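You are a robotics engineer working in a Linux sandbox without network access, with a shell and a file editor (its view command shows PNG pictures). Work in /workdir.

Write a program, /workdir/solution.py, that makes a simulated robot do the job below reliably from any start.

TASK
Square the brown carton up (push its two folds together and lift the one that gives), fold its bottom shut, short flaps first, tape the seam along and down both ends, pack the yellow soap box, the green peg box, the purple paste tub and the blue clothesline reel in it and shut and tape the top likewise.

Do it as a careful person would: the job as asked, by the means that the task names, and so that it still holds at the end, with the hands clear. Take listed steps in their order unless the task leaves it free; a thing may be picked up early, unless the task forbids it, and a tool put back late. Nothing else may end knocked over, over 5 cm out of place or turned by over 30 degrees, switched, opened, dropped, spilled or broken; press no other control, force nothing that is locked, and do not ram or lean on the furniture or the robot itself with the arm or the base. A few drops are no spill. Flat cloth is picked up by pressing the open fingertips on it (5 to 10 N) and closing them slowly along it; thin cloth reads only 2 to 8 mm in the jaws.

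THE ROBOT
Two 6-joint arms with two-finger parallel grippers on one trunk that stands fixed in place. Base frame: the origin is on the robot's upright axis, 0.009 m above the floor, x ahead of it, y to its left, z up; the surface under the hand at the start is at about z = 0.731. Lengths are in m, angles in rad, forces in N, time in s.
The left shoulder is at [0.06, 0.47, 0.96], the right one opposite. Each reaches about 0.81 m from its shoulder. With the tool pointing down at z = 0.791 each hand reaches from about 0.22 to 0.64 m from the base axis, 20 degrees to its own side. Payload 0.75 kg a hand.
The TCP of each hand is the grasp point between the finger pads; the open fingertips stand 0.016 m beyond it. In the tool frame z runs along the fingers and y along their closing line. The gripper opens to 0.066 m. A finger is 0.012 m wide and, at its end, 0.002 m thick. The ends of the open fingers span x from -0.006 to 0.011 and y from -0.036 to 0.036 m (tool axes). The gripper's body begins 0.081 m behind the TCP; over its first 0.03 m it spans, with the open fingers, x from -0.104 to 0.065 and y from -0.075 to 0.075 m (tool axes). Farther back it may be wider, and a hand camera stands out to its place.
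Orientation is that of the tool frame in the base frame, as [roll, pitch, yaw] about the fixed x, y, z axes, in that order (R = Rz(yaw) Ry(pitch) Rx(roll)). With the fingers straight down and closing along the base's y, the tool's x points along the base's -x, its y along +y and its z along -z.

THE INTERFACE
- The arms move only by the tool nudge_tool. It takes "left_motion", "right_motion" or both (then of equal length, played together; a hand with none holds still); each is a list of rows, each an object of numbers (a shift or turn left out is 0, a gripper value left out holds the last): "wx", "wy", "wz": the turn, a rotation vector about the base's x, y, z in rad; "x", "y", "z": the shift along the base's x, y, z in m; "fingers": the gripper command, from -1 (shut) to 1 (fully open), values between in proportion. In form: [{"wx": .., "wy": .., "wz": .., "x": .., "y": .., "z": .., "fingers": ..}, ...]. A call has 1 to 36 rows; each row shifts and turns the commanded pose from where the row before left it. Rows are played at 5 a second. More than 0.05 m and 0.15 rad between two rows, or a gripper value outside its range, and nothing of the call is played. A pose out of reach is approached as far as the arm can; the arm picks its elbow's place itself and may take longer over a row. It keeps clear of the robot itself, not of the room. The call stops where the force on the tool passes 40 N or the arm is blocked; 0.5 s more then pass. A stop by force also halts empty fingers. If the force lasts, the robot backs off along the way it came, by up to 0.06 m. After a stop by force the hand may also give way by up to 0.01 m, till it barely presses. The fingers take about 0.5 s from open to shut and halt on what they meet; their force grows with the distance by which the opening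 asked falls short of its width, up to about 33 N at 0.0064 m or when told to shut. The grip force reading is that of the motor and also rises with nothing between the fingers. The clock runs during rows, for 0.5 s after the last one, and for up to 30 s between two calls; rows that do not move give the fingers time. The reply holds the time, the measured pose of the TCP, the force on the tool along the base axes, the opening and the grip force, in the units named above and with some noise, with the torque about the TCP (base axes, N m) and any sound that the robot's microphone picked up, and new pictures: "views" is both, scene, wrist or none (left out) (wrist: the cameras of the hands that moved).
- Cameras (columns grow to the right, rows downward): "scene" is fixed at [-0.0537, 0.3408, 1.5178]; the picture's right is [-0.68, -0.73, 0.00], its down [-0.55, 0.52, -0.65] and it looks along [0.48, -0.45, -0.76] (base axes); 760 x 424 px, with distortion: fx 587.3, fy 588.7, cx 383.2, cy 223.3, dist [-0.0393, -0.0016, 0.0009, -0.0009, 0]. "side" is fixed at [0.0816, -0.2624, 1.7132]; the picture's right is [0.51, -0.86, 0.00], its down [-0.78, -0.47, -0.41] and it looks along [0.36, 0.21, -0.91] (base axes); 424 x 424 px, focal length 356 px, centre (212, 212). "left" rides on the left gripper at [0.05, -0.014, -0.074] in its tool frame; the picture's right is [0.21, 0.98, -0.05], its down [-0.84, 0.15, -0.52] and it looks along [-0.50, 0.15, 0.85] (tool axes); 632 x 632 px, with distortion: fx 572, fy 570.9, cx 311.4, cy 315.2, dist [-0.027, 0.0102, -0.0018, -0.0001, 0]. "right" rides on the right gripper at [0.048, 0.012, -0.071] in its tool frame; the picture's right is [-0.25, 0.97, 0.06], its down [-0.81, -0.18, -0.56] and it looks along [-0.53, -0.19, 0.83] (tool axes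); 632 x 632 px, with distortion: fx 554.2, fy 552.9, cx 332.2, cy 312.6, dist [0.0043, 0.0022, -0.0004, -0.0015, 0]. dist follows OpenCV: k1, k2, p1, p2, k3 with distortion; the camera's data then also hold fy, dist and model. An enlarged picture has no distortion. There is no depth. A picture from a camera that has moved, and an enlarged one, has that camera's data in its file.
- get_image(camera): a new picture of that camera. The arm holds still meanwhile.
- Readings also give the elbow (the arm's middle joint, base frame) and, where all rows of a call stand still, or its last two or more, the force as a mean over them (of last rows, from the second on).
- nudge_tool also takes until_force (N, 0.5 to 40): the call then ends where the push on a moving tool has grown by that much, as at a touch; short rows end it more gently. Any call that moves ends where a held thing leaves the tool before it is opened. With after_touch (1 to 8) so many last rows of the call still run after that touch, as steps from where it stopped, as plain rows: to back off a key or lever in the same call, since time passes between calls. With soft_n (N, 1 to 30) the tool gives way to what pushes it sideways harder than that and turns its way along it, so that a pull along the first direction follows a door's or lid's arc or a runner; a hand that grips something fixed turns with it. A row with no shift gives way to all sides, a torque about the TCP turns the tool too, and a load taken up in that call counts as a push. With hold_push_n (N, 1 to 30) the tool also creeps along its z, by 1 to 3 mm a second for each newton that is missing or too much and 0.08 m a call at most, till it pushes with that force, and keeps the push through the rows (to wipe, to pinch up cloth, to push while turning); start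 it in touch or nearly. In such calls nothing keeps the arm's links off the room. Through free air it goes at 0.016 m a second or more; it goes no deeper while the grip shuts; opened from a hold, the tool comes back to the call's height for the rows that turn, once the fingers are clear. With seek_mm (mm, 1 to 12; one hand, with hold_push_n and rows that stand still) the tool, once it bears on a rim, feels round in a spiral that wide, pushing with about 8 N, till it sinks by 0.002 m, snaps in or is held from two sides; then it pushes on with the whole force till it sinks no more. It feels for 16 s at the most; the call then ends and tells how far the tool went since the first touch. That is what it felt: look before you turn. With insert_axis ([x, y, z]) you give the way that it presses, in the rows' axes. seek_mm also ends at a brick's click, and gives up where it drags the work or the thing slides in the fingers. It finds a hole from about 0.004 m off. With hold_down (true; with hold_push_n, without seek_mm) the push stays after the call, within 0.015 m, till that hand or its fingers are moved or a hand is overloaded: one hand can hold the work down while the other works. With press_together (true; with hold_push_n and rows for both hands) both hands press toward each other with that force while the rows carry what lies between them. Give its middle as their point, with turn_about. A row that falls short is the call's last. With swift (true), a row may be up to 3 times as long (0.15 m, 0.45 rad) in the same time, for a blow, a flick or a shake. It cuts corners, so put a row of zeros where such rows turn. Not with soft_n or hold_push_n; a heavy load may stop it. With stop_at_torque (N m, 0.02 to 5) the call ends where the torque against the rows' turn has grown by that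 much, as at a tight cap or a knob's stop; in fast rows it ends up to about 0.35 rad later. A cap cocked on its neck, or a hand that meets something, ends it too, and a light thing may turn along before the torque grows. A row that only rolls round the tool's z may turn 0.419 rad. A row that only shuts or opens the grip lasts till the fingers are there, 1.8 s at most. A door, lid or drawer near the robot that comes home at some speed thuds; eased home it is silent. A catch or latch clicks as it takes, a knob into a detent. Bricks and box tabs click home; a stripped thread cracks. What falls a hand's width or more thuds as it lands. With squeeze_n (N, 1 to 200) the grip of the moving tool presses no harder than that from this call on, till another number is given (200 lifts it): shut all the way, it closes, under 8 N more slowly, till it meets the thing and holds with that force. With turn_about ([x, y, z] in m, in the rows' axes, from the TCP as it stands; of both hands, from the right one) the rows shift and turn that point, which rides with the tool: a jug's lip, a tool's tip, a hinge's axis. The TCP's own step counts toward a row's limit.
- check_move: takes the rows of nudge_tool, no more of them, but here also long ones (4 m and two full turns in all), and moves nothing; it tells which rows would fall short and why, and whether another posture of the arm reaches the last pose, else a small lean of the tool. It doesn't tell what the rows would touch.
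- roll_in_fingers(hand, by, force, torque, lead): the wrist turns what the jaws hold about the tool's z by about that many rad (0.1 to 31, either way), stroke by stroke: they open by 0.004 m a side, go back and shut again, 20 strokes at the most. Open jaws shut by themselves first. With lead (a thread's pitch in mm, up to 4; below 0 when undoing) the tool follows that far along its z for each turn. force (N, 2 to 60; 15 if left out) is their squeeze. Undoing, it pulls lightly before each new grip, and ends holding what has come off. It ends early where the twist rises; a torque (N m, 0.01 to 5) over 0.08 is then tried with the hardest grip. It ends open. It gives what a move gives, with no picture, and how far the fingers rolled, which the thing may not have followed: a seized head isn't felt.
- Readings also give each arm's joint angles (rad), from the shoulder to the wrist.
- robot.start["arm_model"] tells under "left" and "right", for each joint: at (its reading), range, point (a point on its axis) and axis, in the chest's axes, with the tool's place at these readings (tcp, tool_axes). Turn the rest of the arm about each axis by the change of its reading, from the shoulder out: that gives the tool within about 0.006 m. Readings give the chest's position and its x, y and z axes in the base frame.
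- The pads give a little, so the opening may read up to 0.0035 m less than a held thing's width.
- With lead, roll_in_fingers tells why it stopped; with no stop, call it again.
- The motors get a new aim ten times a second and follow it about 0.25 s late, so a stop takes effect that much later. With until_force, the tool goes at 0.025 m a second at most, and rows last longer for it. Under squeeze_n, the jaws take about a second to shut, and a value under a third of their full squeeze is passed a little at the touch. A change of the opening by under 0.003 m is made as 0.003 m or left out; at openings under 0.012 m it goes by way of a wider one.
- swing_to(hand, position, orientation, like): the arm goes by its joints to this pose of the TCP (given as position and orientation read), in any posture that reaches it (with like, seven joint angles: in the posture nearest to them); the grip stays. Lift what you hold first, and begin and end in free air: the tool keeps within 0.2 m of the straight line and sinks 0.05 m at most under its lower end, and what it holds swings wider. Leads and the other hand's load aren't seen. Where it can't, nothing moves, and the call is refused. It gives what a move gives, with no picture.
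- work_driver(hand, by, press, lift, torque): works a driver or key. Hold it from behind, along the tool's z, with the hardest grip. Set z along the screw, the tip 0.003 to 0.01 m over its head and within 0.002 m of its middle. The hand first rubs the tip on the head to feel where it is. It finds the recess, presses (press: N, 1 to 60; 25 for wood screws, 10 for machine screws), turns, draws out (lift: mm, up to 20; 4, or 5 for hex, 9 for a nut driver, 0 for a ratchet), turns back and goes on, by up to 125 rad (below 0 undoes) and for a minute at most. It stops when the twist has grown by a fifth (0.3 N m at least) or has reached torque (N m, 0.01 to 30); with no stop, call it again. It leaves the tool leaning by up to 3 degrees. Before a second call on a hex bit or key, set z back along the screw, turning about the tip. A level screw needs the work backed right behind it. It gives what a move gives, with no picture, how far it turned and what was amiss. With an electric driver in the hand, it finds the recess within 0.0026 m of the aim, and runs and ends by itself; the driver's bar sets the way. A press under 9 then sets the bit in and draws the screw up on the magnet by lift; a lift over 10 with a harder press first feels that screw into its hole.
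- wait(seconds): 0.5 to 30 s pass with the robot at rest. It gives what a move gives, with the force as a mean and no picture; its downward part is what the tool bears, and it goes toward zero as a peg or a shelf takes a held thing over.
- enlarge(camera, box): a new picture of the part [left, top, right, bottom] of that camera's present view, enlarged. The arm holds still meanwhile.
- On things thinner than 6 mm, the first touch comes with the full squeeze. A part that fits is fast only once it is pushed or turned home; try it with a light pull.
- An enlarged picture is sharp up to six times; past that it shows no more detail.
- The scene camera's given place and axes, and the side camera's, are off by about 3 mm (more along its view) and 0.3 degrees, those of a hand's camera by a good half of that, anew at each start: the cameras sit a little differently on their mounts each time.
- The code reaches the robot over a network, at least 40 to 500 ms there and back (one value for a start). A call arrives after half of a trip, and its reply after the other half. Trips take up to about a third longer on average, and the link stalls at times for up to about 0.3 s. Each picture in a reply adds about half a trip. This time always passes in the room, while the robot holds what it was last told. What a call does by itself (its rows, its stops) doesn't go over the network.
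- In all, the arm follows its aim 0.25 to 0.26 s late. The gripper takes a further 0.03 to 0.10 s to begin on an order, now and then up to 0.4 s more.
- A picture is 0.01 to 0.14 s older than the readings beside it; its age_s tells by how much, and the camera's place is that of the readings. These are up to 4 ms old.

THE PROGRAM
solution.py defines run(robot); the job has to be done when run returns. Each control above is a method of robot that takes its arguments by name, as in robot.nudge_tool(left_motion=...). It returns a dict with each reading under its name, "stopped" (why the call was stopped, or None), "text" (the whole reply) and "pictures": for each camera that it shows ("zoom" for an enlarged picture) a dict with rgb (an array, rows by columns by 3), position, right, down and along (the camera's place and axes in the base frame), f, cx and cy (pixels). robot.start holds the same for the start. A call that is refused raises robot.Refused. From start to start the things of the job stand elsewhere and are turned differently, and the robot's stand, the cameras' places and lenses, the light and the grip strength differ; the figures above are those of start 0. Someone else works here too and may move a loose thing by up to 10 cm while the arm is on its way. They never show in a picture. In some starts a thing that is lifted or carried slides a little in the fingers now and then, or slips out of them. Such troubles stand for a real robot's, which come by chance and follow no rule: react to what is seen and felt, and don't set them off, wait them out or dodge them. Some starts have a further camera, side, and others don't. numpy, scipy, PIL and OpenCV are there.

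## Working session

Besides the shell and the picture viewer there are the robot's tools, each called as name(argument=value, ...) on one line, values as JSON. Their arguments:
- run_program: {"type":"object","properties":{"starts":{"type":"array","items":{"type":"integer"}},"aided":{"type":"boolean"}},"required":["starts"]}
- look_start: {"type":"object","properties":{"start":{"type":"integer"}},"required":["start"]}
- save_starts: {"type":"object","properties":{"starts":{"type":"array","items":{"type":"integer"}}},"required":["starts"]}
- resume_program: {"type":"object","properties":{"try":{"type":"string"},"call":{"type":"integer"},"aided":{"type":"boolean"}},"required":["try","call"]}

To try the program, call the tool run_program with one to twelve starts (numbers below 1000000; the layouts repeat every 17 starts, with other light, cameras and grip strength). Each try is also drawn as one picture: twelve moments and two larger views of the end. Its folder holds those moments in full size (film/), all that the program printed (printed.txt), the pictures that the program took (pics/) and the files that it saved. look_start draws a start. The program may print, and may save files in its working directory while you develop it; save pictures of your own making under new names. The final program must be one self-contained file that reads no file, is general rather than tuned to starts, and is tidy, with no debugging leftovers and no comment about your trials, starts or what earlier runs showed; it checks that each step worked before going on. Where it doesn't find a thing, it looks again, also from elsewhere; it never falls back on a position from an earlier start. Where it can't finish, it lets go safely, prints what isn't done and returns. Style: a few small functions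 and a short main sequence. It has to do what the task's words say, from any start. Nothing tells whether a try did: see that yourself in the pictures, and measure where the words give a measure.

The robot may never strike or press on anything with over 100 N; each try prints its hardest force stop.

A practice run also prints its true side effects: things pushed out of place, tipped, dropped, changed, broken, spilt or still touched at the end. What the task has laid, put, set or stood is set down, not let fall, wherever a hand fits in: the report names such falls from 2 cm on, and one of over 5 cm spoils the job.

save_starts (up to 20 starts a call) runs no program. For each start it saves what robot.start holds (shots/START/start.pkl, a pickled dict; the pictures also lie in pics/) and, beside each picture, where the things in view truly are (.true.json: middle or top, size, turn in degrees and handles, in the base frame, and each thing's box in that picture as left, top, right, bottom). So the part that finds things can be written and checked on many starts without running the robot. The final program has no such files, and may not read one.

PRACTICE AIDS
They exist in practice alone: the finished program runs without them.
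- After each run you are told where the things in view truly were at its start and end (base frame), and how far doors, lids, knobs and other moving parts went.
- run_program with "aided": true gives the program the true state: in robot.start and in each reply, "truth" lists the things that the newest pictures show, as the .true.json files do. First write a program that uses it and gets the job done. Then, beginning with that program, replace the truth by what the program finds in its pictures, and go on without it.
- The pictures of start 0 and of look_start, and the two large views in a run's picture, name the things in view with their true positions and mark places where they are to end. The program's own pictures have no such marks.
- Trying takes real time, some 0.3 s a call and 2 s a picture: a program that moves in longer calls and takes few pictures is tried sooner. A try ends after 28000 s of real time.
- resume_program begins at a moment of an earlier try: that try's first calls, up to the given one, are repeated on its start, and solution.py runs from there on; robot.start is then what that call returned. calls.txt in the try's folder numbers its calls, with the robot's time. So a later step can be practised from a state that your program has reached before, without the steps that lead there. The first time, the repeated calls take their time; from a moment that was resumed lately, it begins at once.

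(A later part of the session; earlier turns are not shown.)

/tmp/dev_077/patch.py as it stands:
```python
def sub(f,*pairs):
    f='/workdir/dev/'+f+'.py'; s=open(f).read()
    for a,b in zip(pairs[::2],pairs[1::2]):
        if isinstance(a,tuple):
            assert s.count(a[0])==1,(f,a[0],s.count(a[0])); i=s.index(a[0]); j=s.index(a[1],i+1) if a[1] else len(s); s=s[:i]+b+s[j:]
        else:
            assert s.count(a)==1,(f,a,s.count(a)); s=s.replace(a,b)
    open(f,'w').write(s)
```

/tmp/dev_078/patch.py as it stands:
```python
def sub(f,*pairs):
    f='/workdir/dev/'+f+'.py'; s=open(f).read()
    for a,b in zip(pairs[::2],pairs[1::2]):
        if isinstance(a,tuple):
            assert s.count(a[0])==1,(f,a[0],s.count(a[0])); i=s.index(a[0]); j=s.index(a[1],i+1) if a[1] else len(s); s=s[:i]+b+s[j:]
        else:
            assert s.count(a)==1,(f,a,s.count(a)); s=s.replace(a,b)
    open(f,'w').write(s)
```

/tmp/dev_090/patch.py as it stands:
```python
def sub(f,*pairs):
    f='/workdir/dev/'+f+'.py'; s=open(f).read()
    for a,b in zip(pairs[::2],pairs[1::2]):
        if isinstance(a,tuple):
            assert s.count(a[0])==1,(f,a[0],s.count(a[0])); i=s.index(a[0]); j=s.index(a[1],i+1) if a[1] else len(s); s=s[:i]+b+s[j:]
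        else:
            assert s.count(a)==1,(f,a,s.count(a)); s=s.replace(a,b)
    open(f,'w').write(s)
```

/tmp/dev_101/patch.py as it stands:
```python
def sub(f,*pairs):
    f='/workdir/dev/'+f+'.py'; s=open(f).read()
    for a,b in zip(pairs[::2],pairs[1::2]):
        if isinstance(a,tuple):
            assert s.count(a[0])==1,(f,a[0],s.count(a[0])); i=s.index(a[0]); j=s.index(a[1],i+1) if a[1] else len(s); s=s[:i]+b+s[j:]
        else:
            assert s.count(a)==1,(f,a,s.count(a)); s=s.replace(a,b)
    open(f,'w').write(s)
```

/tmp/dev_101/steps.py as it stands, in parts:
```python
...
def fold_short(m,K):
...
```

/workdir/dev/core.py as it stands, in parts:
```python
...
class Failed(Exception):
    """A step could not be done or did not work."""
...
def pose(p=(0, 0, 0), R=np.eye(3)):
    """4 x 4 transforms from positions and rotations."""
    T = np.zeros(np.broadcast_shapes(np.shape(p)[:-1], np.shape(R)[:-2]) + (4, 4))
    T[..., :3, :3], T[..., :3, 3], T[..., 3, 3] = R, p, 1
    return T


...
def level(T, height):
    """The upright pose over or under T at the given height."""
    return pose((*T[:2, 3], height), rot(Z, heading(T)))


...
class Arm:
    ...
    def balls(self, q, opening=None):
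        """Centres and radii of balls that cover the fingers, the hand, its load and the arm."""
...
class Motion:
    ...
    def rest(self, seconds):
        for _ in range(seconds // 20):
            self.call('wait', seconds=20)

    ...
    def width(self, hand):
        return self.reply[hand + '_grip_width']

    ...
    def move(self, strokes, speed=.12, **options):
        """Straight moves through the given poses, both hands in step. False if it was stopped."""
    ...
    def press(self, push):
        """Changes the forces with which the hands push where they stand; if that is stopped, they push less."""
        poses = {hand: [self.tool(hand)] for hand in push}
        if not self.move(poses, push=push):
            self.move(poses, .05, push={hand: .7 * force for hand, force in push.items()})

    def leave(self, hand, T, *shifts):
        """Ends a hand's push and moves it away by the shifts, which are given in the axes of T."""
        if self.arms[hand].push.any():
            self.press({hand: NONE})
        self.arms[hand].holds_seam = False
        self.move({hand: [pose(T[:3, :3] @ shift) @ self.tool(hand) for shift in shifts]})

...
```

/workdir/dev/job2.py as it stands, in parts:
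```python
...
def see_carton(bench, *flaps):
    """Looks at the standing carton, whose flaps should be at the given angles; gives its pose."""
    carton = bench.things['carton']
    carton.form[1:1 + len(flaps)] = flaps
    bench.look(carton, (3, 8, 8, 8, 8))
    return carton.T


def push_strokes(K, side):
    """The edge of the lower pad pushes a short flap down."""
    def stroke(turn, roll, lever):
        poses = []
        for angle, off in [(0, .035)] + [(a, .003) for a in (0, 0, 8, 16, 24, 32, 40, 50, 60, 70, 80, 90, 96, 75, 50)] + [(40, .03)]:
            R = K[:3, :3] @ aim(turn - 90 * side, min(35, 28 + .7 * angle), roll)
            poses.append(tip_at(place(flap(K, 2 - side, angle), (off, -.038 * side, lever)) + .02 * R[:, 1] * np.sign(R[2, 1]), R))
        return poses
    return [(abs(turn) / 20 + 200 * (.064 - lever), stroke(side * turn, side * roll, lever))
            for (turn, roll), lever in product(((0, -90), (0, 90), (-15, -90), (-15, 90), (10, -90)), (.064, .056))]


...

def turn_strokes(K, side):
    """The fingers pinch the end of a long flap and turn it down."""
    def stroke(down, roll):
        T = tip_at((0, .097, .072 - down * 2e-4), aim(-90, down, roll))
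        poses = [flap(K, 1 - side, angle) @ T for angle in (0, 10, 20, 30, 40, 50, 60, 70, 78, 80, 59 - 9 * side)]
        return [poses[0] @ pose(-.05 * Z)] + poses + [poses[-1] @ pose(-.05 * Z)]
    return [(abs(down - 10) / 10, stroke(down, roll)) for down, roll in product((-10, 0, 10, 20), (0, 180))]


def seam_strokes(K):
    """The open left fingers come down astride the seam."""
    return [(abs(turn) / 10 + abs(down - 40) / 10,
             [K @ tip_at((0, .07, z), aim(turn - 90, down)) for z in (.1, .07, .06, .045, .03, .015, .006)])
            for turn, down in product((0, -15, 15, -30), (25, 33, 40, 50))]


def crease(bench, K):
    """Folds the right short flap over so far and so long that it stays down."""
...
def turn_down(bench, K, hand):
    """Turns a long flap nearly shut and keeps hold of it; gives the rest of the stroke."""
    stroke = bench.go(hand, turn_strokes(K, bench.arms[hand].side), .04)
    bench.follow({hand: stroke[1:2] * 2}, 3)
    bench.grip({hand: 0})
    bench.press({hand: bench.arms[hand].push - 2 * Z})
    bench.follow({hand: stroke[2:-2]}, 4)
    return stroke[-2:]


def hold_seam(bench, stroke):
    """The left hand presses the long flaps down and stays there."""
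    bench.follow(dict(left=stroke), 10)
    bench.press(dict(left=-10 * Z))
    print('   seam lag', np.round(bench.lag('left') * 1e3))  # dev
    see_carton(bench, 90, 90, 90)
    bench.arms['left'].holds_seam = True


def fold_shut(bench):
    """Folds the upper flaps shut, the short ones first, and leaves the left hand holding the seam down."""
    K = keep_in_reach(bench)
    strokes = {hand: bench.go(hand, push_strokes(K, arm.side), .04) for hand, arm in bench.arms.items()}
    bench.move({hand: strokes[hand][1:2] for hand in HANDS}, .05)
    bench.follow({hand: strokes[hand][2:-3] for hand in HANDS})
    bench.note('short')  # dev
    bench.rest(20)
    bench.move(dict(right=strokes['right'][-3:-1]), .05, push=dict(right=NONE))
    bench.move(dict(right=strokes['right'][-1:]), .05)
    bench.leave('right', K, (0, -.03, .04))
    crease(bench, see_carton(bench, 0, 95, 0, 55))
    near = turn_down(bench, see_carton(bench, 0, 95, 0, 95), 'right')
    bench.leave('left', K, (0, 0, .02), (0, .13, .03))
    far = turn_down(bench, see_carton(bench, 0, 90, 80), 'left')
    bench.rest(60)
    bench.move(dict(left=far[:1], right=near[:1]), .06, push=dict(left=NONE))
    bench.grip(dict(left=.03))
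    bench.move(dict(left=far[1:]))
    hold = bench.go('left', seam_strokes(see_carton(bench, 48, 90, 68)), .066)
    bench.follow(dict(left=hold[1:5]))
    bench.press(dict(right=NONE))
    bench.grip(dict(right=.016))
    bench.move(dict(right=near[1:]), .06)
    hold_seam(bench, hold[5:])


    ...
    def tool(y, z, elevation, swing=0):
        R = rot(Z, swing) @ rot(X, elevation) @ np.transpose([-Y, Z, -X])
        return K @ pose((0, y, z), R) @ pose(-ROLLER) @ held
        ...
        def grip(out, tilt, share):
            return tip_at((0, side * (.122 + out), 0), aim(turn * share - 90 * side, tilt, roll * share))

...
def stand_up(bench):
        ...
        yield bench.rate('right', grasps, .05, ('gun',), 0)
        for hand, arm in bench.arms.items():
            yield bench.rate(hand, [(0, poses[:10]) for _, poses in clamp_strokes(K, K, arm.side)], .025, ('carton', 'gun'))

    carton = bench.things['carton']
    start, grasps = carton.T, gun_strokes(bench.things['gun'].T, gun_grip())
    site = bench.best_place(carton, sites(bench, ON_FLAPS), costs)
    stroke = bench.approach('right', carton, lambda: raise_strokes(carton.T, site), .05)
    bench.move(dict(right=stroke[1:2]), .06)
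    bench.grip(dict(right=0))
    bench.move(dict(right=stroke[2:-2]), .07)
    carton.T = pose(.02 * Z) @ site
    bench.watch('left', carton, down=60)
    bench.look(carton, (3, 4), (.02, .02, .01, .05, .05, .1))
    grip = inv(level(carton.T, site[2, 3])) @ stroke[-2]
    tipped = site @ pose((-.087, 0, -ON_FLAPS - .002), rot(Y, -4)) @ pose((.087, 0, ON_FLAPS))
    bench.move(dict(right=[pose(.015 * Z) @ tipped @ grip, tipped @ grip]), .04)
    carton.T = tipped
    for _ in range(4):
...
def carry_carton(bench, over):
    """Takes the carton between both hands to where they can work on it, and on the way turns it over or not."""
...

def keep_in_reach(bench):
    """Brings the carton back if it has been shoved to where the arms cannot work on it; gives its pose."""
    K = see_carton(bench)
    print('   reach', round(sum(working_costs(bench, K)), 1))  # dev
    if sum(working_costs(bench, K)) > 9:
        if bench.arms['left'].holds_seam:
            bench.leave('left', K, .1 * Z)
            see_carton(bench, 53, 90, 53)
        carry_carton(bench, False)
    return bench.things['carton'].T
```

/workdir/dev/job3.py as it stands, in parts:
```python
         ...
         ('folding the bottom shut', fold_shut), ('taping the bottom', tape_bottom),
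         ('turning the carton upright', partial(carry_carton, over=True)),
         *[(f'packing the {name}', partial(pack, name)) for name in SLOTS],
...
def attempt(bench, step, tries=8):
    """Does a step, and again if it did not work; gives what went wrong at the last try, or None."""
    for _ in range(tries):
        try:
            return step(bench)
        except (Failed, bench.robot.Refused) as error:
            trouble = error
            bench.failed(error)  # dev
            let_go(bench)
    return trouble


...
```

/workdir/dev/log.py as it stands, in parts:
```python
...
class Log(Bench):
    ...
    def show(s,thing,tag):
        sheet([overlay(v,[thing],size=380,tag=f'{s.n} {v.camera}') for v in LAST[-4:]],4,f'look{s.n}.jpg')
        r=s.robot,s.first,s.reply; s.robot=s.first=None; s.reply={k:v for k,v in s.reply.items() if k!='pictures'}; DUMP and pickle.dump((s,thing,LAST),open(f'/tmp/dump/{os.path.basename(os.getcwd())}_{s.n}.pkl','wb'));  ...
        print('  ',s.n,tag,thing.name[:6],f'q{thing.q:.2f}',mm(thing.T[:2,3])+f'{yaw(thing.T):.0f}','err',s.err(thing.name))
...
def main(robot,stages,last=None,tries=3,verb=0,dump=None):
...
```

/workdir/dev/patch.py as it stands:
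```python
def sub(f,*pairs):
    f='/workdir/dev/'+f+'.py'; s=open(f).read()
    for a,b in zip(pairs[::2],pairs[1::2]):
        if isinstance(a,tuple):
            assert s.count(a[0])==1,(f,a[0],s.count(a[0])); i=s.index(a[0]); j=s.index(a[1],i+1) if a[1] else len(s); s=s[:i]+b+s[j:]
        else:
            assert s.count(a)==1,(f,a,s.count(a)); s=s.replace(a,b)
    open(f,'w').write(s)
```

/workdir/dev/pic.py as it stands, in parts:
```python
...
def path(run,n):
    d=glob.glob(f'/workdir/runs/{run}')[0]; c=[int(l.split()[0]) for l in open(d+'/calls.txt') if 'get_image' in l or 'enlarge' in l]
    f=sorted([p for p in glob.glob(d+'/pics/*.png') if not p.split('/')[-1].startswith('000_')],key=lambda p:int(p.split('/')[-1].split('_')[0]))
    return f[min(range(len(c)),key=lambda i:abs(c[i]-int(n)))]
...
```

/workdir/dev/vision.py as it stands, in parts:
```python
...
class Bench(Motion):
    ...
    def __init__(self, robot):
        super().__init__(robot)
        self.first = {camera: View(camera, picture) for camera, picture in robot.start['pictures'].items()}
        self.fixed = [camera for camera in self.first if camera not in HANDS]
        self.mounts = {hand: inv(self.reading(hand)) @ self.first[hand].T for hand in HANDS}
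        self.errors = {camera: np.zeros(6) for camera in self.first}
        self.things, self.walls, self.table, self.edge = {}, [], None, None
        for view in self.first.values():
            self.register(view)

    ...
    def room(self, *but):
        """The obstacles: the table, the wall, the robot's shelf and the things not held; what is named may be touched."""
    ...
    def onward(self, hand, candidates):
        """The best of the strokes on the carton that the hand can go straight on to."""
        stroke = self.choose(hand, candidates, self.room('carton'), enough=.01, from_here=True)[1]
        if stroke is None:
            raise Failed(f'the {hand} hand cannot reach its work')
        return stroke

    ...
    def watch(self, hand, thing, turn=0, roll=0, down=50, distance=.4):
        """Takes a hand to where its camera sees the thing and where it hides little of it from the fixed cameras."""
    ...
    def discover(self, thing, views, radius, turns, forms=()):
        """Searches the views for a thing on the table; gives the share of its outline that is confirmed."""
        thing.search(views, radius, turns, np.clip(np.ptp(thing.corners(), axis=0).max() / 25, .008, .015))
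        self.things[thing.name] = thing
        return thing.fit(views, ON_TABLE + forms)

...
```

```bash
cd /workdir/dev && cat > t62.py <<'E'
import glob,re,sys,numpy as np
A=[]
for run in sys.argv[1:]:
  for d in sorted(glob.glob(f'../runs/{run}_start*')):
    for part in re.findall(r' short .*?done: folding',open(d+'/log.txt').read(),re.S):
        L=re.findall(r'look carton q(\S+) .* r\(.*?\) (.*)',part)
        if len(L)==5: A.append([[float(q)*100]+[float(x) for p in l.split() for x in p.split('/')] for q,l in L])
A=np.array(A); print(len(A))
for i in range(5): print(' | '.join(f'{np.nanmin(A[:,i,j]):.0f}..{np.nanmax(A[:,i,j]):.0f}' for j in range(11)))
E
python3 t62.py 122 126; cat job1.py
```

```text
42
83..99 | -2..3 | -2..2 | -2..4 | -2..2 | 93..97 | 78..102 | -8..2 | -10..1 | 55..60 | 55..60
87..99 | -3..3 | -2..2 | -1..3 | -1..2 | 93..99 | 86..103 | -8..1 | -10..1 | 91..97 | 90..103
88..98 | -3..3 | -2..2 | -1..3 | -1..2 | 85..90 | 89..90 | 79..82 | 78..81 | 92..98 | 89..96
91..99 | -3..3 | -2..2 | 43..49 | 42..47 | 88..90 | 88..89 | 67..72 | 68..71 | 92..98 | 89..96
78..98 | -3..3 | -2..2 | 85..93 | 90..90 | 90..90 | 90..90 | 86..92 | 87..90 | 92..97 | 90..96
from vision import *

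# ---------------------------------------------------------------- surveying the table

def bed(carton):
    """The frame on the table amid the wall on which the carton lies; x points away from the robot."""
    return carton.T @ pose(rot(Z, carton.form[0]) @ vec(-.085, 0, -.0505) - .004 * X, rot(Y, 90))


def lying(carton, angle):
    """The pose and form of the lying carton if its walls are opened by the angle."""
    opened = Thing(carton.name, carton_shape, carton.T, np.r_[angle - 90, carton.form[1:]])
    return bed(carton) @ inv(bed(opened)) @ carton.T, opened.form


def survey(bench):
    """Finds the things of the job, and the errors of the arms and cameras."""
    first = list(bench.first.values())
    carton = Thing('carton', carton_shape, pose(SHELF_EDGE + (.17, -.2, -.088), rot(Y, -90)), (-88, 0, 0, 0, 0, 0))
    bench.discover(carton, first, .25, range(-48, 49, 8))
    F = bed(carton)
    bench.table = F[2, 3]
    board = Thing('board', board_shape, F @ pose((.08, .27, 0)), (.28, .183), [carton])
    leaflet = Thing('leaflet', leaflet_shape, F @ pose((.23, -.06, 0)), (), [carton, board])
    bench.discover(board, first, .15, range(-30, 31, 10))
    bench.discover(leaflet, first, .14, range(-24, 25, 6))
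    carton.rivals = [board]
    bench.find('right', carton, .1, range(-24, 25, 8))
    views = []
    for hand, (turn, roll, down, distance) in product(HANDS, ((35, 90, 55, .4), (0, 160, 45, .4), (-35, -90, 55, .4),
                                                              (0, -30, 65, .28), (20, 45, 50, .28), (0, 0, 45, .45))):
        bench.watch(hand, carton, turn, roll, down, distance)
        views.append(bench.view(hand))
    if bench.calibrate(views + [bench.view(camera, carton) for camera in bench.fixed]) < SURE:
        raise Failed('the cameras do not agree on the carton')
    F = bed(carton)
    bench.table = board.T[2, 3] = leaflet.T[2, 3] = F[2, 3]
    gun = Thing('gun', gun_shape, F @ pose((-.05, -.43, .029)))
    bench.find('right', gun, .2, range(-90, 91, 8))
    bench.find('left', board, .03, (-8, 0, 8), (.01, .01))
    views += [bench.view(camera) for camera in bench.first]
    leaflet.fit(views, ON_TABLE)
    bench.map_table(views)
    carton.rivals, gun.backdrop = [board, gun], [carton, board, leaflet]
    views = bench.views(board)
    for name, (shape, size) in GOODS.items():
        if bench.discover(Thing(name, shape, board.T @ pose(.012 * Z), size), views, .2, range(0, 180, 15)) < SURE:
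            bench.find('left', Thing(name, shape, board.T @ pose(.012 * Z), size), .25, range(0, 180, 15))


# ---------------------------------------------------------------- squaring the carton up

def blade(side, down, slant, roll):
    """Shut fingers as a blade along a fold, leaning away from it to the side and slanted toward the robot."""
    return aim(-90 * side, down) @ rot(X, -side * slant) @ rot(Z, roll)


def stop_strokes(F):
    """The left fingertips push the left fold along the table, and later make way for the rising wall."""
    def stroke(x, down, slant, roll, rise):
        way = [(vec(x, y, z + abs(slant) * 1e-4), down) for y, z in ((.131, .05), (.131, .018), (.131, .004), (.107, .004), (.114, .006))]
        way += [((x, .108, .006) + rot(X, -a) @ (0, -rise * part, .006), min(down, 138 - a)) for a, part in ((70, .5), (80, 1), (90, 1))]
        return [F @ tip_at(p, blade(1, lean, slant, roll)) for p, lean in way + [((x, .155, .07), 48), ((x, .29, .13), 48)]]
    return [(30 * rise + 450 * x * x + abs(slant) / 60 + (70 - down) / 32, stroke(x, down, slant, roll, rise))
            for x, down, slant, roll, rise in product((0, -.035, -.06), (70, 62, 54), (0, 15, -15, 30, 42), (-90, 90), (.01, .035))]


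def lift_strokes(F, angle):
    """The right fingertips feel the table, take the right fold and, lying in its groove, lead it up and over."""
    def stroke(x, down, slant, roll):
        def fold(a):
            return vec(x, -.132, .0095 if a else .0053 + (down - 60) * 1.2e-4) - .171 * rot(X, -max(a, angle)) @ Y
        way = [(vec(x, -.303, z), down) for z in (.05, .012, .004 + slant * 1e-4)]
        way += [(fold(0), down), (fold(14), down), (fold(14), 48)]
        way += [(fold(a), np.interp(a, (40, 90), (48, 70))) for a in range(20, 131, 10)]
        return [F @ tip_at(p, blade(-1, lean, slant, roll)) for p, lean in way]
    return [(abs(x) * 25 + slant / 8 + ((down - 60) / 14) ** 2, stroke(x, down, slant, roll))
            for x, down, slant, roll in product((0, -.03, .03), (60, 67, 74, 82), (0, 15, 30), (90, -90))]


def make_room(bench, carton):
    """Slides the flat carton under a fingertip to where both hands get at its folds."""
    def costs(_):
        yield max(bench.crowding(Thing('carton', carton_shape, *lying(carton, angle)), .012, .06) for angle in (2, 12, 30, 130))
        yield bench.rate('left', stop_strokes(bed(carton)), 0, ('carton', 'table'), .015)
        yield bench.rate('right', lift_strokes(bed(carton), 2), 0, ('carton', 'table'), .012)

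    F = bed(carton)
    places = [(10 * np.hypot(x, y) + abs(turn) / 20 + 1.5 * any((x, y, turn)),
               pose((x, y, 0)) @ F @ pose(R=rot(Z, turn)) @ inv(F) @ carton.T)
              for x, y, turn in product((0, -.012, .012, -.03, .03, -.06, .06), np.arange(-3, 4) * .02, (0, -9, 9, -18, 18))]
    goal, spots = bench.best_place(carton, places, costs), place(inv(carton.T) @ F, [(0, .04, .011), (0, -.21, .011)])
    for _ in range(4):
        offs = norm(place(goal - carton.T, spots), axis=1)
        if offs.max() < .009:
            return
        bench.drag('right', carton, spots[offs.argmax()], place(goal, spots[offs.argmax()]), 6)


def open_walls(bench, carton, higher):
    """Pushes the folds together, lifts the right one and holds the walls beyond square till they will stay square."""
    def squeeze(angle, force, share=1.):
        push = F[:3, :3] @ rot(X, -angle) @ vec(force * skew, force, min(angle / 20, 4))
        return dict(left=-share * push * (1, 1, 0) - 5 * Z * (angle == 0), right=push)

    for _ in range(3):
        F = bed(carton)
        stop = bench.go('left', stop_strokes(F), 0, ('carton', 'table'), .012)
        lift = bench.go('right', lift_strokes(F, carton.form[0] + 90), 0, ('carton', 'table'), .012)
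        if bench.look(carton) < .004:
            break
    skew = place(stop[2] - lift[2], .016 * Z) @ F[:3, 0] / .41
    bench.follow(dict(left=stop[1:2], right=lift[1:2]), 2)
    bench.follow(dict(left=stop[2:3], right=[pose(-.004 * Z) @ lift[2]]), 2, .02, -10 * Z)
    print('felt', 1e3 * bench.lag('left')[2:], 1e3 * bench.lag('right')[2:] - 4, end=' ')  # dev
    stop = list(pose(-np.clip(bench.lag('left'), -.004, .004) * Z) @ stop)
    lift = list(pose((higher + place(bench.measured('right') - lift[2], .016 * Z)) * Z) @ lift)
    bench.move(dict(right=lift[3:4]), push=dict(right=NONE))
    bench.settle('right')
    bench.follow(dict(left=stop[3:4] * 2), 6, .03, -2.5 * Z)
    bench.note('pushed')  # dev
    bench.move(dict(left=stop[4:5], right=[bench.tool('right')]), .03, push=squeeze(0, 8))
    bench.move(dict(right=lift[4:6]), .05)
    bench.press(squeeze(0, 16))
    bench.note('16N')  # dev
    bench.move(dict(left=stop[4:5], right=lift[6:9]), .05, push=squeeze(40, 14))
    bench.note('40')  # dev
    bench.move(dict(left=stop[4:5], right=lift[9:11]), .05, push=squeeze(60, 16, .5))
    bench.move(dict(left=stop[5:8], right=lift[11:14]), .05, push=squeeze(90, 16, 0))
    bench.move(dict(left=stop[8:]))
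    bench.note('90')  # dev
    bench.move(dict(right=lift[14:]), .05, push=dict(right=-8 * Z))
    bench.rest(60)
    bench.move(dict(right=lift[16:13:-1]), .05, push=dict(right=-5 * Z))
    bench.move(dict(right=[pose(.04 * Z) @ lift[13]]), .02, push=dict(right=NONE))


def see_lying(bench, carton):
    """Sees where the lying carton is and how far it is open."""
    def fitted(angle):
        carton.T, carton.form = guesses[angle]
        spread = (.02, .02, .01, 0, 0, .1, 8 * (angle > 2))
        return bench.discover(carton, views, .12, (-8, 0, 8)) and carton.fit(views, spread), carton.T, carton.form

    guesses = {angle: lying(carton, angle) for angle in (2, 10, 35, 60, 90)}
    carton.T, carton.form = guesses[90]
    bench.watch('left', carton, -35, down=35)
    views = bench.views(carton, False)
    _, carton.T, carton.form = max(map(fitted, guesses), key=lambda seen: seen[0])
    if carton.form[0] < -83:
        fitted(2)
    bench.show(carton, 'square')  # dev


def square_up(bench):
    carton = bench.things['carton']
    for higher in (0, -.0015, .001):
        if carton.form[0] < -83:
            make_room(bench, carton)
        open_walls(bench, carton, higher)
        see_lying(bench, carton)
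        if abs(carton.form[0]) < 12:
            return
    raise Failed('the carton does not stay square')
```

```bash
cd /workdir && for f in runs/{09[3-9],1[012]?}_*/log.txt; do awk '/^== /{s=$4" "$5" "$6} /left the tool/{print "after: " s}' $f; done | sort | uniq -c; cat runs/{115,117,122,126}_*/log.txt | grep '^!!' | sed 's/^!! [0-9]* //; s/:[0-9]*//g' | cut -c1-110 | sort | uniq -c | sort -rn; grep -h -B3 'done: standing' runs/12[26]_*/log.txt | grep -B1 'done: st' | grep look | cut -c7-120 | head -30
```

```text
      4 after: 
      7 after: folding the bottom
      1 after: folding the top
     25 after: packing the clothesline
      4 after: packing the paste
     31 after: standing it bottom
      4 after: turning the carton
     10 the tape has a gap ['tape_top', 'tape']
      9 the gun does not lie in its place ['tape_bottom', 'tape', 'put_gun', 'lay_gun']
      8 the tape has a gap ['tape_bottom', 'tape']
      7 there is no place for the carton ['tape_bottom', 'tape', 'keep_in_reach', 'carry_carton', 'best_place']
      7 the gun cannot be gripped ['tape_bottom', 'tape', 'take_gun', 'right_gun', 'hoist_gun']
      5 the gun is not to be seen ['tape_bottom', 'tape', 'take_gun', 'right_gun', 'find_gun']
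      4 the right hand cannot reach its work ['tape_top', 'tape', 'go', 'go']
      4 the gun lies where it cannot be taken ['tape_bottom', 'tape', 'take_gun', 'right_gun']
      4 a thing has slipped out of the fingers ['pack', 'put_in', 'hand_over', 'pick', 'move', 'play', 'play']
      3 the gun does not lie in its place ['tape_top', 'tape', 'put_gun', 'lay_gun']
      3 the fingers do not get round the soap box ['pack', 'put_in', 'hand_over', 'pick']
      3 the carton is not as expected ['fold_shut', 'keep_in_reach', 'see_carton', 'look', 'look']
      3 a thing has slipped out of the fingers ['tape_bottom', 'tape', 'go', 'go', 'travel', 'cover', 'play', 'play']
      2 the soap box is not between the fingers ['pack', 'put_in', 'hand_over', 'pick']
      2 the carton is not as expected ['fold_shut', 'see_carton', 'look', 'look']
      2 the carton does not stay square ['square_up']
      1 there is no place for the carton ['fold_shut', 'keep_in_reach', 'carry_carton', 'best_place']
      1 the tape does not stick ['tape_top', 'tape', 'tape_seam']
      1 the soap box is not to be seen ['pack', 'put_in', 'pick', 'approach', 'find']
      1 the soap box is not between the fingers ['pack', 'put_in', 'pick']
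      1 the right hand cannot reach its work ['tape_top', 'tape', 'tape_left_end', 'onward']
      1 the right arm does not get to its place ['tape_bottom', 'tape', 'put_gun', 'go', 'go', 'travel']
      1 the peg box is not between the fingers ['pack', 'put_in', 'pick']
      1 the peg box is not between the fingers ['pack', 'put_in', 'hand_over', 'pick']
      1 the peg box is not as expected ['pack', 'put_in', 'look', 'look']
      1 the paste tub is not between the fingers ['pack', 'put_in', 'pick']
      1 the left hand cannot reach its work ['pack', 'put_in', 'hand_over', 'pick', 'approach', 'go', 'go']
      1 the fingers do not get round the peg box ['pack', 'put_in', 'pick']
      1 the fingers do not get round the peg box ['pack', 'put_in', 'hand_over', 'pick']
      1 the clothesline reel is not between the fingers ['pack', 'put_in', 'pick']
      1 the board is not to be seen ['survey', 'find']
      1 a thing has slipped out of the fingers ['tape_top', 'tape', 'go', 'go', 'travel', 'cover', 'play', 'play']
      1 a thing has slipped out of the fingers ['tape_bottom', 'tape', 'tape_seam', 'follow', 'move', 'play', 'play']
      1 a thing has slipped out of the fingers ['tape_bottom', 'tape', 'put_gun', 'lay_gun', 'move', 'play', 'play']
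      1 a thing has slipped out of the fingers ['pack', 'put_in', 'pick', 'move', 'play', 'play']
 look carton q0.94 (340 -245)15 err (1 3 0) r(-0 0 0) -0/0 0/1 1/-0 2/0 1/0
 look carton q0.90 (350 -254)15 err (-2 0 -1) r(-0 0 -0) -0/-0 2/1 2/0 2/0 1/0
 look carton q0.96 (345 -252)15 err (-3 0 1) r(-0 0 0) -1/-1 1/1 1/-0 1/0 2/0
 look carton q0.96 (340 -239)15 err (-0 1 -1) r(-0 0 0) -0/0 2/1 1/0 1/0 1/0
 look carton q0.98 (343 -234)15 err (2 2 1) r(-0 0 0) -0/0 0/-0 -0/-0 1/1 2/0
 look carton q0.96 (368 -233)16 err (-0 -4 -3) r(-0 0 -0) -0/-1 -0/1 1/0 1/0 1/-0
 look carton q0.98 (348 -248)15 err (-1 4 3) r(-0 0 0) -1/-1 3/1 1/1 0/-0 2/-0
 look carton q0.97 (342 -252)15 err (1 -2 1) r(-0 0 -0) -1/-1 1/1 0/0 2/0 -0/0
 look carton q0.98 (347 -249)15 err (2 3 -0) r(-0 0 -0) -0/-1 2/1 1/0 2/0 1/-0
 look carton q0.98 (346 -249)15 err (-2 -3 1) r(-0 0 -0) -1/-1 1/-1 1/-0 0/0 1/0
 look carton q0.94 (347 -241)15 err (2 -2 4) r(-0 0 0) -1/-1 2/-0 2/1 1/1 2/0
 look carton q0.92 (386 -231)16 err (-3 -2 -3) r(0 0 0) -1/-1 -0/0 1/1 2/1 2/0
 look carton q0.93 (372 -233)15 err (-3 2 -1) r(-0 0 0) -1/-1 0/0 1/0 1/1 2/-0
 look carton q0.98 (345 -243)16 err (-7 -3 -6) r(-0 0 -0) -2/-2 1/1 0/0 1/-0 1/0
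 look carton q0.96 (344 -249)16 err (3 -0 0) r(-0 0 -0) -1/-1 3/1 1/0 0/0 4/0
 look carton q0.97 (335 -231)15 err (-2 1 1) r(-0 0 0) -0/-0 2/1 1/-0 2/0 1/0
 look carton q0.93 (389 -190)26 err (-4 1 2) r(-0 0 -0) -1/-1 -0/-0 3/1 1/-0 2/0
 look carton q0.99 (345 -235)15 err (-4 -4 0) r(-0 0 -1) -0/-0 1/0 1/0 1/0 2/-0
 look carton q0.95 (345 -245)15 err (5 -2 1) r(-0 0 -0) -2/-1 2/0 1/0 -0/0 1/0
 look carton q0.96 (342 -234)15 err (-1 2 0) r(-0 0 -0) -0/-1 2/0 1/0 1/0 0/0
 look carton q0.90 (361 -244)15 err (-1 -2 -5) r(-2 -0 -1) -2/-2 2/1 6/1 -0/0 -2/0
 look carton q0.91 (346 -235)15 err (1 1 1) r(0 0 0) -1/-1 1/-1 1/1 -9/-10 1/0
 look carton q0.97 (324 -232)21 err (-1 -3 -2) r(-0 0 -0) 0/-1 0/1 -0/-0 2/0 1/0
 look carton q0.95 (337 -238)15 err (3 -3 -0) r(-0 0 0) -1/-0 3/1 0/-0 -0/0 1/0
```

```bash
cd /workdir && grep -c 'left the tool' runs/12[26]_*/log.txt | sed 's/runs.//; s/.log.txt//' | tr '\n' ' '; grep -B2 -A2 'left the tool' runs/126_start{65,67,68,72}/log.txt | cut -c18-170 | head -20; grep 'board is not\|right hand cannot reach\|does not get to\|not to be seen' runs/{115,117,122}_*/log.txt | cut -c6-110
```

```text
122_start1008:1 122_start52:0 122_start53:0 122_start54:1 122_start56:3 122_start58:2 122_start59:2 122_start60:2 122_start61:1 122_start62:2 122_start63:1 122_start64:1 126_start65:3 126_start66:2 126_start67:0 126_start68:1 126_start72:4 126_start74:0 126_start77:1 126_start78:3 126_start79:1 126_start80:0 126_start81:1 126_start84:0 log.txt-   140 short (373 -234 884) y15 t(0 0) -1 0 97 1 96 lag (1 0 1) (1 -4 -1)
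log.txt-   148 look carton q0.86 (369 -231)16 err (-3 3 -0) r(-0 0 0) -0/-1 0/0 97/99 0/1 55/58
log.txt:[160] stopped in row 1 (right hand): the held thing left the tool
log.txt-   166 deep (371 -229 884) y17 t(0 0) -2 0 101 1 154 lag (6 -0 8) (-1 -2 -2)
log.txt-   176 look carton q0.96 (368 -226)17 err (-3 3 -1) r(-0 0 -0) -1/-2 1/0 99/101 1/1 95/100

log.txt-   688 short (395 -236 800) y18 t(0 0) 2 -0 78 -1 95 lag (-3 5 -20) (-1 -3 -1)
log.txt-   696 look carton q0.97 (391 -232)18 err (-4 5 -0) r(0 -0 0) 2/2 0/-0 95/78 -0/-0 55/57
log.txt:[708] stopped in row 3 (right hand): the held thing left the tool
log.txt:[710] stopped in row 3 (right hand): the held thing left the tool
log.txt-   715 deep (397 -237 800) y16 t(-0 -0) 2 2 99 -0 151 lag (-8 -2 4) (-1 6 -2)
log.txt-   725 look carton q0.98 (394 -234)16 err (-3 3 -1) r(0 -0 0) 2/2 2/2 95/99 -1/-0 95/90

log.txt-   170 short (337 -231 867) y15 t(0 0) -2 1 83 0 97 lag (-1 3 -18) (1 -3 1)
log.txt-   178 look carton q0.95 (336 -231)15 err (-0 1 1) r(-0 0 -0) -1/-2 2/1 94/83 1/0 58/58
log.txt:[190] stopped in row 3 (right hand): the held thing left the tool
log.txt-   196 deep (339 -231 867) y14 t(0 -0) -2 2 102 0 151 lag (-5 -1 4) (-2 4 -2)
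log.txt-   206 look carton q0.92 (337 -230)14 err (-1 1 1) r(-0 0 0) -2/-2 3/2 95/102 1/0 96/102

log.txt-   152 short (394 -193 873) y26 t(0 0) -2 0 82 -0 95 lag (1 4 -16) (-1 -3 -2)
115_start35/log.txt:!! 1027 the right hand cannot reach its work ['tape_top:555', 'tape:448', 'tape_left_
115_start35/log.txt:!! 1104 the right hand cannot reach its work ['tape_top:555', 'tape:450', 'go:50', 'g
115_start35/log.txt:!! 1183 the right hand cannot reach its work ['tape_top:555', 'tape:450', 'go:50', 'g
115_start35/log.txt:!! 1262 the right hand cannot reach its work ['tape_top:555', 'tape:450', 'go:50', 'g
115_start35/log.txt:!! 1341 the right hand cannot reach its work ['tape_top:555', 'tape:450', 'go:50', 'g
115_start43/log.txt:!! 388 the right arm does not get to its place ['tape_bottom:551', 'tape:452', 'put_g
117_start1004/log.txt:!! 48 the board is not to be seen ['survey:40', 'find:510']
117_start45/log.txt:!! 460 the soap box is not to be seen ['pack:165', 'put_in:148', 'pick:69', 'approach
```

```bash
cd /workdir/dev && cat > p.py <<'E'
from patch import sub
sub('job2',"def push_strokes(K, side):",'''def check_flaps(bench, *flaps):
    """Makes sure that the flaps are folded about as far as the given angles; gives the carton's pose."""
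    K = see_carton(bench, *flaps)
    if max(flaps - bench.things['carton'].form[1:1 + len(flaps)]) > 22:
        raise Failed('a flap is not folded')
    return K


def find_carton(bench):
    """Sees which of the outcomes that a step may have has come about."""
    def fitted(outcome):
        carton.T, carton.form = outcome[0], vec(*outcome[1:])
        bench.discover(carton, views, .12, range(-30, 31, 10), (3, 10, 10, 10, 10))
        return carton.support, carton.T, carton.form

    carton = bench.things['carton']
    for hand in HANDS:
        with suppress(Failed):
            bench.watch(hand, carton, distance=.48)
    views = bench.views(carton, False)
    _, carton.T, carton.form = max(map(fitted, bench.outcomes), key=lambda seen: seen[0])
    bench.show(carton, 'found')  # dev


def push_strokes(K, side):''',
'''def turn_strokes(K, side):
    """The fingers pinch the end of a long flap and turn it down."""''','''def turn_strokes(K, side, first=0):
    """The fingers pinch the end of a long flap, which stands at the angle `first`, and turn it down."""''',
"for angle in (0, 10, 20, 30, 40, 50, 60, 70, 78, 80, 59 - 9 * side)]","for angle in (*range(first, 71, 10), 78, 80, 59 - 9 * side)]",
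"""    stroke = bench.go(hand, turn_strokes(K, bench.arms[hand].side), .04)
""","""    side = bench.arms[hand].side
    angle = round(bench.things['carton'].form[2 - side])
    stroke = bench.go(hand, turn_strokes(K, side, angle if angle > 6 else 0), .04)
""",
"""    see_carton(bench, 90, 90, 90)
    bench.arms['left'].holds_seam = True""","""    check_flaps(bench, 90, 90, 90)
    bench.arms['left'].holds_seam = True""",
('def fold_shut(bench):',"    strokes = {hand: bench.go(hand, push_strokes"),'''def fold_short(bench, K):
    """Folds the short flaps and leaves the left hand on its one; gives the carton's pose."""
''',
("    crease(bench, see_carton(bench, 0, 95, 0, 55))","    bench.rest(60)\n    bench.move(dict(left=far"),'''    crease(bench, check_flaps(bench, 0, 95, 0, 55))
    return check_flaps(bench, 0, 95, 0, 95)


def fold_shut(bench):
    """Folds the upper flaps shut, the short ones first, and leaves the left hand holding the seam down."""
    K, form = keep_in_reach(bench), bench.things['carton'].form
    stages = [(0, 0, 0, 0), (0, 55, 0, 55), (0, 55, 0, 95), *((far, 85, near, 95) for far, near in product((0, 25, 50), (25, 50)))]
    bench.outcomes = [(K, form[0], *flaps, form[5]) for flaps in stages]
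    shorts_free = max(form[1 + FAR], form[1 + NEAR]) < 15
    if shorts_free:
        K = fold_short(bench, K)
    near = turn_down(bench, K, 'right')
    if shorts_free:
        bench.leave('left', K, (0, 0, .02), (0, .13, .03))
    far = turn_down(bench, check_flaps(bench, form[1 + FAR], 90, 80), 'left')
''',"seam_strokes(see_carton(bench, 48, 90, 68))","seam_strokes(check_flaps(bench, 48, 90, 68))",
"""    carton = bench.things['carton']
    start, grasps =""","""    carton = bench.things['carton']
    if carton.T[2, 2] > .9:
        return
    start, grasps =""",
"""    bench.move(dict(right=stroke[1:2]), .06)
    bench.grip(dict(right=0))
""","""    bench.outcomes = [(T, *carton.form) for T in (carton.T, site)]
    bench.move(dict(right=stroke[1:2]), .06)
    bench.grip(dict(right=0))
""",
"def keep_in_reach(bench):",'''def turn_upright(bench):
    carton = bench.things['carton']
    if not carton.form[5]:
        bench.outcomes = [(carton.T, *carton.form), (level(carton.T, bench.table + ON_BOTTOM), 0, 0, 0, 0, 0, 90)]
        carry_carton(bench, True)


def keep_in_reach(bench):''')
sub('job3',"partial(carry_carton, over=True)","turn_upright","""    for _ in range(tries):
        try:
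            return step(bench)""","""    bench.outcomes = []
    for _ in range(tries):
        try:
            if bench.outcomes:
                find_carton(bench)
            return step(bench)""")
sub('vision',"""self.edge = {}, [], None, None
""","""self.edge = {}, [], None, None
        self.outcomes = []  # how the carton may stand if the present step goes wrong
""")
E
python3 p.py; grep -n 'LEFT\|RIGHT\|NEAR' job*.py | cut -c1-120; cat d; ./d 3 2>&1 | tail -15; grep 'done: standing' ../runs/126_*/log.txt
```

```text
job2.py:5:FAR, LEFT, NEAR, RIGHT = range(4)
job2.py:137:    shorts_free = max(form[1 + FAR], form[1 + NEAR]) < 15
job2_115.py:5:FAR, LEFT, NEAR, RIGHT = range(4)
job2_125.py:5:FAR, LEFT, NEAR, RIGHT = range(4)
job2_126.py:5:FAR, LEFT, NEAR, RIGHT = range(4)
#!/bin/bash
# d N.. : dry runs in two processes, compact
cd /workdir/dev; a=(); b=(); i=0; for n in "$@"; do if ((i++%2)); then b+=($n); else a+=($n); fi; done
python3 t6.py ${a[@]} > /tmp/a.txt 2>&1 & python3 t6.py ${b[@]} > /tmp/b.txt 2>&1; wait
cat /tmp/a.txt /tmp/b.txt | grep -v -E "~~|\^\^|^  File|^    [a-z_].*[(=]" | sed -E 's/[0-9]+N-?[0-9]+t[0-9]+ //g; s/felt[^a-zA-Z]*//; s/([0-9])\.([] ])/\1\2/g; s/ 0\./ ./g; s/  +/ /g; s/place //; s/\[ /[/g; s/ \]/]/g' | cut -c1-150
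 gun [489 -642] 42 1.5 [0 .6 .6]
 reach 3.1
 carton [410 -210] 20 4.2 [0 .1 .1 2.4 .1 .1 .1 .8 .1 .1 .1]
 hard soap 6.0
 peg bo [340 0] 30 .2 [0 0 .1 .1]
 hard soap 3.3
 soap b [320 120] 90 1.7 [0 0 1.3 0]
 hard past .0
 paste [340 0] 150 .1 [0 0 0 0]
 hard clot .0
 clothe [340 0] -120 .1 [0 0 0 0]
 reach 3.7
 seam lag [0 0 0]
 reach 3.7
 68 s
../runs/126_start65/log.txt:== 118 done: standing it bottom up
../runs/126_start66/log.txt:== 150 done: standing it bottom up
../runs/126_start67/log.txt:== 150 done: standing it bottom up
../runs/126_start68/log.txt:== 147 done: standing it bottom up
../runs/126_start72/log.txt:== 130 done: standing it bottom up
../runs/126_start74/log.txt:== 130 done: standing it bottom up
../runs/126_start77/log.txt:== 160 done: standing it bottom up
../runs/126_start78/log.txt:== 203 done: standing it bottom up
../runs/126_start79/log.txt:== 167 done: standing it bottom up
../runs/126_start80/log.txt:== 192 done: standing it bottom up
../runs/126_start81/log.txt:== 134 done: standing it bottom up
../runs/126_start84/log.txt:== 167 done: standing it bottom up
```

```bash
cd /workdir && cat > solution.py <<'E'
import sys; sys.path.insert(0,'/workdir/dev')
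from log import main
import job2,job3
real=job2.check_flaps; todo=[(95,0,55),(90,80),(90,68),(90,90)]
def check(b,*f):
    K=real(b,*f)
    if todo and f[1:]==todo[0]: todo.pop(0); raise job2.Failed('injected')
    return K
job2.check_flaps=check
def run(robot): main(robot,job3.STEPS,4,8,0,None)
E
```

```text
(no output)
```

resume_program(try="126_start65", call=118, aided=true)

```text
start 65: the program ran to its end; ended at 1060 s after 377 calls; force stops 1, the hardest at 43 N; side effects: parcel back bottom is still touched; parcel front bottom is still touched; picture: runs/129_start65/film.png
truly, at the start (base frame, m): brown carton middle [0.424, -0.091, 0.75], turned -76.0 degrees; yellow soap box middle [0.492, 0.22, 0.778], turned 116.0 degrees; brown carton inside top [0.381, -0.101, 0.836], turned -76.0 degrees; green peg box middle [0.425, 0.171, 0.78], turned -67.0 degrees; purple paste tub middle [0.576, 0.173, 0.779], turned 35.0 degrees; blue clothesline reel middle [0.567, 0.254, 0.778], turned 1.0 degrees; brown carton left bottom flap middle [0.328, -0.077, 0.756], turned to 0.0 degrees (shut 90.0, open 0.0); brown carton front bottom flap middle [0.333, -0.112, 0.75], turned to 0.0 degrees (shut 90.0, open 0.0); brown carton left wall middle [0.416, -0.056, 0.756], turned to 2.0 degrees (shut 90.0, open 0.0); brown carton back bottom flap middle [0.372, -0.278, 0.759], turned to 0.0 degrees (shut 90.0, open 0.0); brown carton back wall middle [0.464, -0.256, 0.759], turned to 178.0 degrees (shut 90.0, open 0.0); brown carton left top flap middle [0.503, -0.035, 0.756], turned to 0.0 degrees (shut 90.0, open 0.0); brown carton front top flap middle [0.515, -0.069, 0.75], turned to 0.0 degrees (shut 90.0, open 0.0); brown carton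 back top flap middle [0.555, -0.234, 0.759], turned to 0.0 degrees (shut 90.0, open 0.0)
truly, at the end (base frame, m): brown carton middle [0.292, -0.274, 0.884], turned -79.0 degrees; yellow soap box middle [0.492, 0.22, 0.778], turned 116.0 degrees; brown carton inside top [0.377, -0.257, 0.929], turned -79.0 degrees; green peg box middle [0.425, 0.171, 0.78], turned -67.0 degrees; purple paste tub middle [0.576, 0.173, 0.779], turned 35.0 degrees; blue clothesline reel middle [0.567, 0.254, 0.778], turned 1.0 degrees; brown carton left bottom flap middle [0.362, -0.177, 0.931], turned to 90.0 degrees (shut 90.0, open 0.0); brown carton left wall middle [0.353, -0.135, 0.884], turned to 91.1 degrees (shut 90.0, open 0.0); brown carton right bottom flap middle [0.391, -0.332, 0.929], turned to 92.4 degrees (shut 90.0, open 0.0); brown carton right wall middle [0.401, -0.374, 0.884], turned to 91.1 degrees (shut 90.0, open 0.0); brown carton back bottom flap middle [0.419, -0.244, 0.935], turned to 90.3 degrees (shut 90.0, open 0.0); brown carton front bottom flap middle [0.334, -0.265, 0.935], turned to 90.3 degrees (shut 90.0, open 0.0); brown carton back wall middle [0.461, -0.236, 0.884], turned to 88.9 degrees (shut 90.0, open 0.0); brown carton left top flap middle [0.353, -0.136, 0.794], turned to 1.4 degrees (shut 90.0, open 0.0); brown carton right top flap middle [0.401, -0.374, 0.794], turned to -0.0 degrees (shut 90.0, open 0.0); brown carton back top flap middle [0.461, -0.236, 0.79], turned to 0.5 degrees (shut 90.0, open 0.0)
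truly, parts that move: brown carton left bottom flap turns from 90 (shut) to 0 (open) degrees: 0 at the start, 0 to 104.8 on the way, 90 at the end; brown carton front bottom flap turns from 90 (shut) to 0 (open) degrees: 0 at the start, 0 to 90.3 on the way, 90.3 at the end; brown carton left wall turns from 90 (shut) to 0 (open) degrees: 2 at the start, 2 to 135 on the way, 91.1 at the end; brown carton back bottom flap turns from 90 (shut) to 0 (open) degrees: 0 at the start, -12 to 90.3 on the way, 90.3 at the end; brown carton back wall turns from 90 (shut) to 0 (open) degrees: 178 at the start, 45 to 178 on the way, 88.9 at the end; brown carton left top flap turns from 90 (shut) to 0 (open) degrees: 0 at the start, 0 to 1.4 on the way, 1.4 at the end; brown carton front top flap turns from 90 (shut) to 0 (open) degrees: 0 at the start, -1.8 to 1.9 on the way, 1 at the end; brown carton back top flap turns from 90 (shut) to 0 (open) degrees: 0 at the start, -1 to 2.5 on the way, 0.5 at the end
!! 148 injected ['fold_shut:139', 'fold_short:128', 'check:7']
!! 241 injected ['fold_shut:143', 'check:7']
!! 326 injected ['fold_shut:148', 'check:7']
!! 399 injected ['fold_shut:153', 'hold_seam:114', 'check:7']
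```

```bash
cd /workdir && dev/l 129_start65 | cut -c1-130
```

```text
122 carton q0.92 (372 -233)15 err (-2 3 -1) r(0 0 0) -1/-1 5/0 1/0 1/1 3/0
reach 3.6
140 short (373 -234 884) y16 t(0 0) -2 0 98 1 96 lag (2 0 3) (0 -5 -1)
148 carton q0.85 (369 -231)16 err (-3 3 0) r(0 0 0) 0/-1 1/0 98/100 0/1 55/58
!! 148 injected ['fold_shut:139', 'fold_short:128', 'check:7']
162 found carton q0.61 (372 -219)22 err (-3 3 1) r(0 0 0) -3/-2 3/0 55/61 -1/1 58/57
166 carton q0.92 (372 -219)22 err (-3 3 0) r(0 0 0) -4/-2 2/0 55/61 0/1 58/57
reach 4.3
186 short (375 -220 884) y23 t(0 0) -2 0 96 1 95 lag (0 -1 1) (-1 0 -2)
194 carton q0.90 (371 -217)23 err (-3 3 0) r(0 0 0) -1/-2 1/0 94/96 1/1 55/58
210 deep (378 -217 884) y22 t(0 0) -2 2 96 1 152 lag (-2 -1 2) (0 1 -1)
220 carton q0.94 (373 -214)22 err (-4 3 0) r(0 0 0) -1/-2 2/1 95/96 1/1 95/97
241 carton q0.93 (375 -216)23 err (-3 2 -1) r(0 0 0) -2/-2 1/1 89/90 80/80 95/93
!! 241 injected ['fold_shut:143', 'check:7']
260 found carton q0.75 (390 -276)47 err (-5 2 -1) r(0 0 0) -3/-2 1/1 86/89 44/45 95/93
264 carton q0.96 (391 -277)47 err (-4 2 -1) r(0 0 0) -4/-2 0/1 87/89 44/45 95/93
reach inf
268 carton q0.96 (392 -277)47 err (-4 2 -1) r(0 0 0) -4/-2 0/1 87/89 44/45 95/93
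place carton [ 370. -250.] 15 10.4 [0.  0.1 6.1 2.1 0.1 0.1 0.  0.7 0.1 0.1 0.6]
281 180 (376 -255 922) y12 t(0 -1) 2 1 85 44 93 lag (-4 1 0) (2 5 3)
289 carton q0.95 (373 -250)12 err (-4 4 -1) r(0 0 0) 0/2 1/1 84/85 42/44 95/93
302 carton q0.94 (376 -253)12 err (-3 2 -1) r(0 0 0) 1/2 0/0 89/89 79/79 95/93
326 carton q0.96 (376 -253)12 err (-3 2 -1) r(0 0 1) 1/1 47/46 88/88 69/69 95/93
!! 326 injected ['fold_shut:148', 'check:7']
340 found carton q0.92 (383 -271)18 err (-3 2 1) r(0 0 0) -1/0 48/46 85/87 44/46 95/93
344 carton q0.94 (383 -270)18 err (-3 3 1) r(0 0 0) -1/0 48/46 86/87 46/46 95/93
reach 8.0
359 carton q0.97 (386 -272)18 err (-4 2 0) r(0 0 0) 1/1 47/46 89/89 79/79 95/93
381 carton q0.95 (385 -272)18 err (-4 1 -1) r(0 0 0) -1/0 46/46 89/88 68/68 95/93
seam lag [-4. -1. -2.]
399 carton q0.88 (387 -273)18 err (-2 0 -3) r(0 0 0) -1/0 90/90 90/90 87/90 95/93
!! 399 injected ['fold_shut:153', 'hold_seam:114', 'check:7']
412 found carton q0.93 (352 -220)61 err (-4 3 -1) r(0 0 1) -2/0 52/51 82/87 49/50 95/92
416 carton q0.95 (352 -220)61 err (-4 3 -1) r(0 0 1) -1/0 52/51 82/87 50/50 95/92
reach inf
420 carton q0.95 (352 -220)61 err (-4 3 -1) r(0 0 1) -1/0 52/51 82/87 50/50 95/92
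place carton [ 370. -250.] 15 10.4 [0.  0.1 6.1 2.1 0.  0.1 0.  0.7 0.1 0.1 0.6]
434 180 (375 -255 926) y12 t(0 1) 1 49 88 49 92 lag (-3 1 -8) (0 5 3)
442 carton q0.97 (372 -252)12 err (-3 2 -2) r(0 0 0) 1/2 49/49 85/89 48/49 95/92
455 carton q0.95 (375 -253)12 err (-3 2 -1) r(0 0 0) 1/2 48/49 89/89 79/80 95/92
477 carton q0.96 (374 -252)12 err (-3 2 0) r(0 0 1) 1/1 50/50 89/88 69/69 95/92
seam lag [-2.  1. -1.]
495 carton q0.88 (375 -255)12 err (-2 0 -3) r(0 0 0) 1/1 90/90 90/90 88/90 95/92
== 495 done: folding the bottom shut
```

```bash
cd /workdir/dev && cat > p.py <<'E'
from patch import sub
sub('job3',("    for arm in filter(lambda a: not a.holds_seam","def attempt"),'''    if bench.outcomes:
        bench.things['carton'].form[1:5] = 0  # flaps that are let go spring up
    for arm in filter(lambda a: not a.holds_seam, bench.arms.values()):
        with suppress(Failed):
            draw_back(bench, arm)


''',"def let_go(bench):",'''def draw_back(bench, arm):
    """Opens an empty hand a little and backs it away till it is clear of all things."""
    if not arm.mass:
        bench.grip({arm.name: min(bench.width(arm.name) + .015, .066)}, squeeze_n=200)
    for _ in range(3):
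        if gap(arm.balls(arm.q), bench.room()) < .02:
            ways = [(100 * up, [pose(up * Z) @ arm.tool() @ pose(-back * Z)]) for up, back in ((.02, .06), (.06, .03), (.1, 0))]
            bench.press({arm.name: NONE})
            bench.move({arm.name: bench.onward(arm.name, ways)})


def let_go(bench):''')
E
python3 p.py; cd ..; dev/stub None 8 0; dev/d 5 12 | tail -8; rm -f /tmp/dump/09* /tmp/dump/10* /tmp/dump/11[0-6]*; df -h /tmp | tail -1
```

```text
 hard soap 1.6
 soap b [300 60] -150 .4 [0 0 .1 .1]
 hard past .5
 paste [340 0] 120 .1 [0 0 0 0]
 reach 4.3
 seam lag [0 0 0]
 reach 4.2
 45 s
/dev/vda        252G   58G   24G  71% /
```

```bash
cd /workdir && du -sh runs /tmp/dump; rm -rf runs/0*/pics runs/10[02-9]*/pics runs/11*/pics /tmp/dump/11*; du -sh runs /tmp/dump; df -h /tmp | tail -1
```

```text
25G	runs
31G	/tmp/dump
17G	runs
31G	/tmp/dump
/dev/vda        252G   50G   32G  61% /
```

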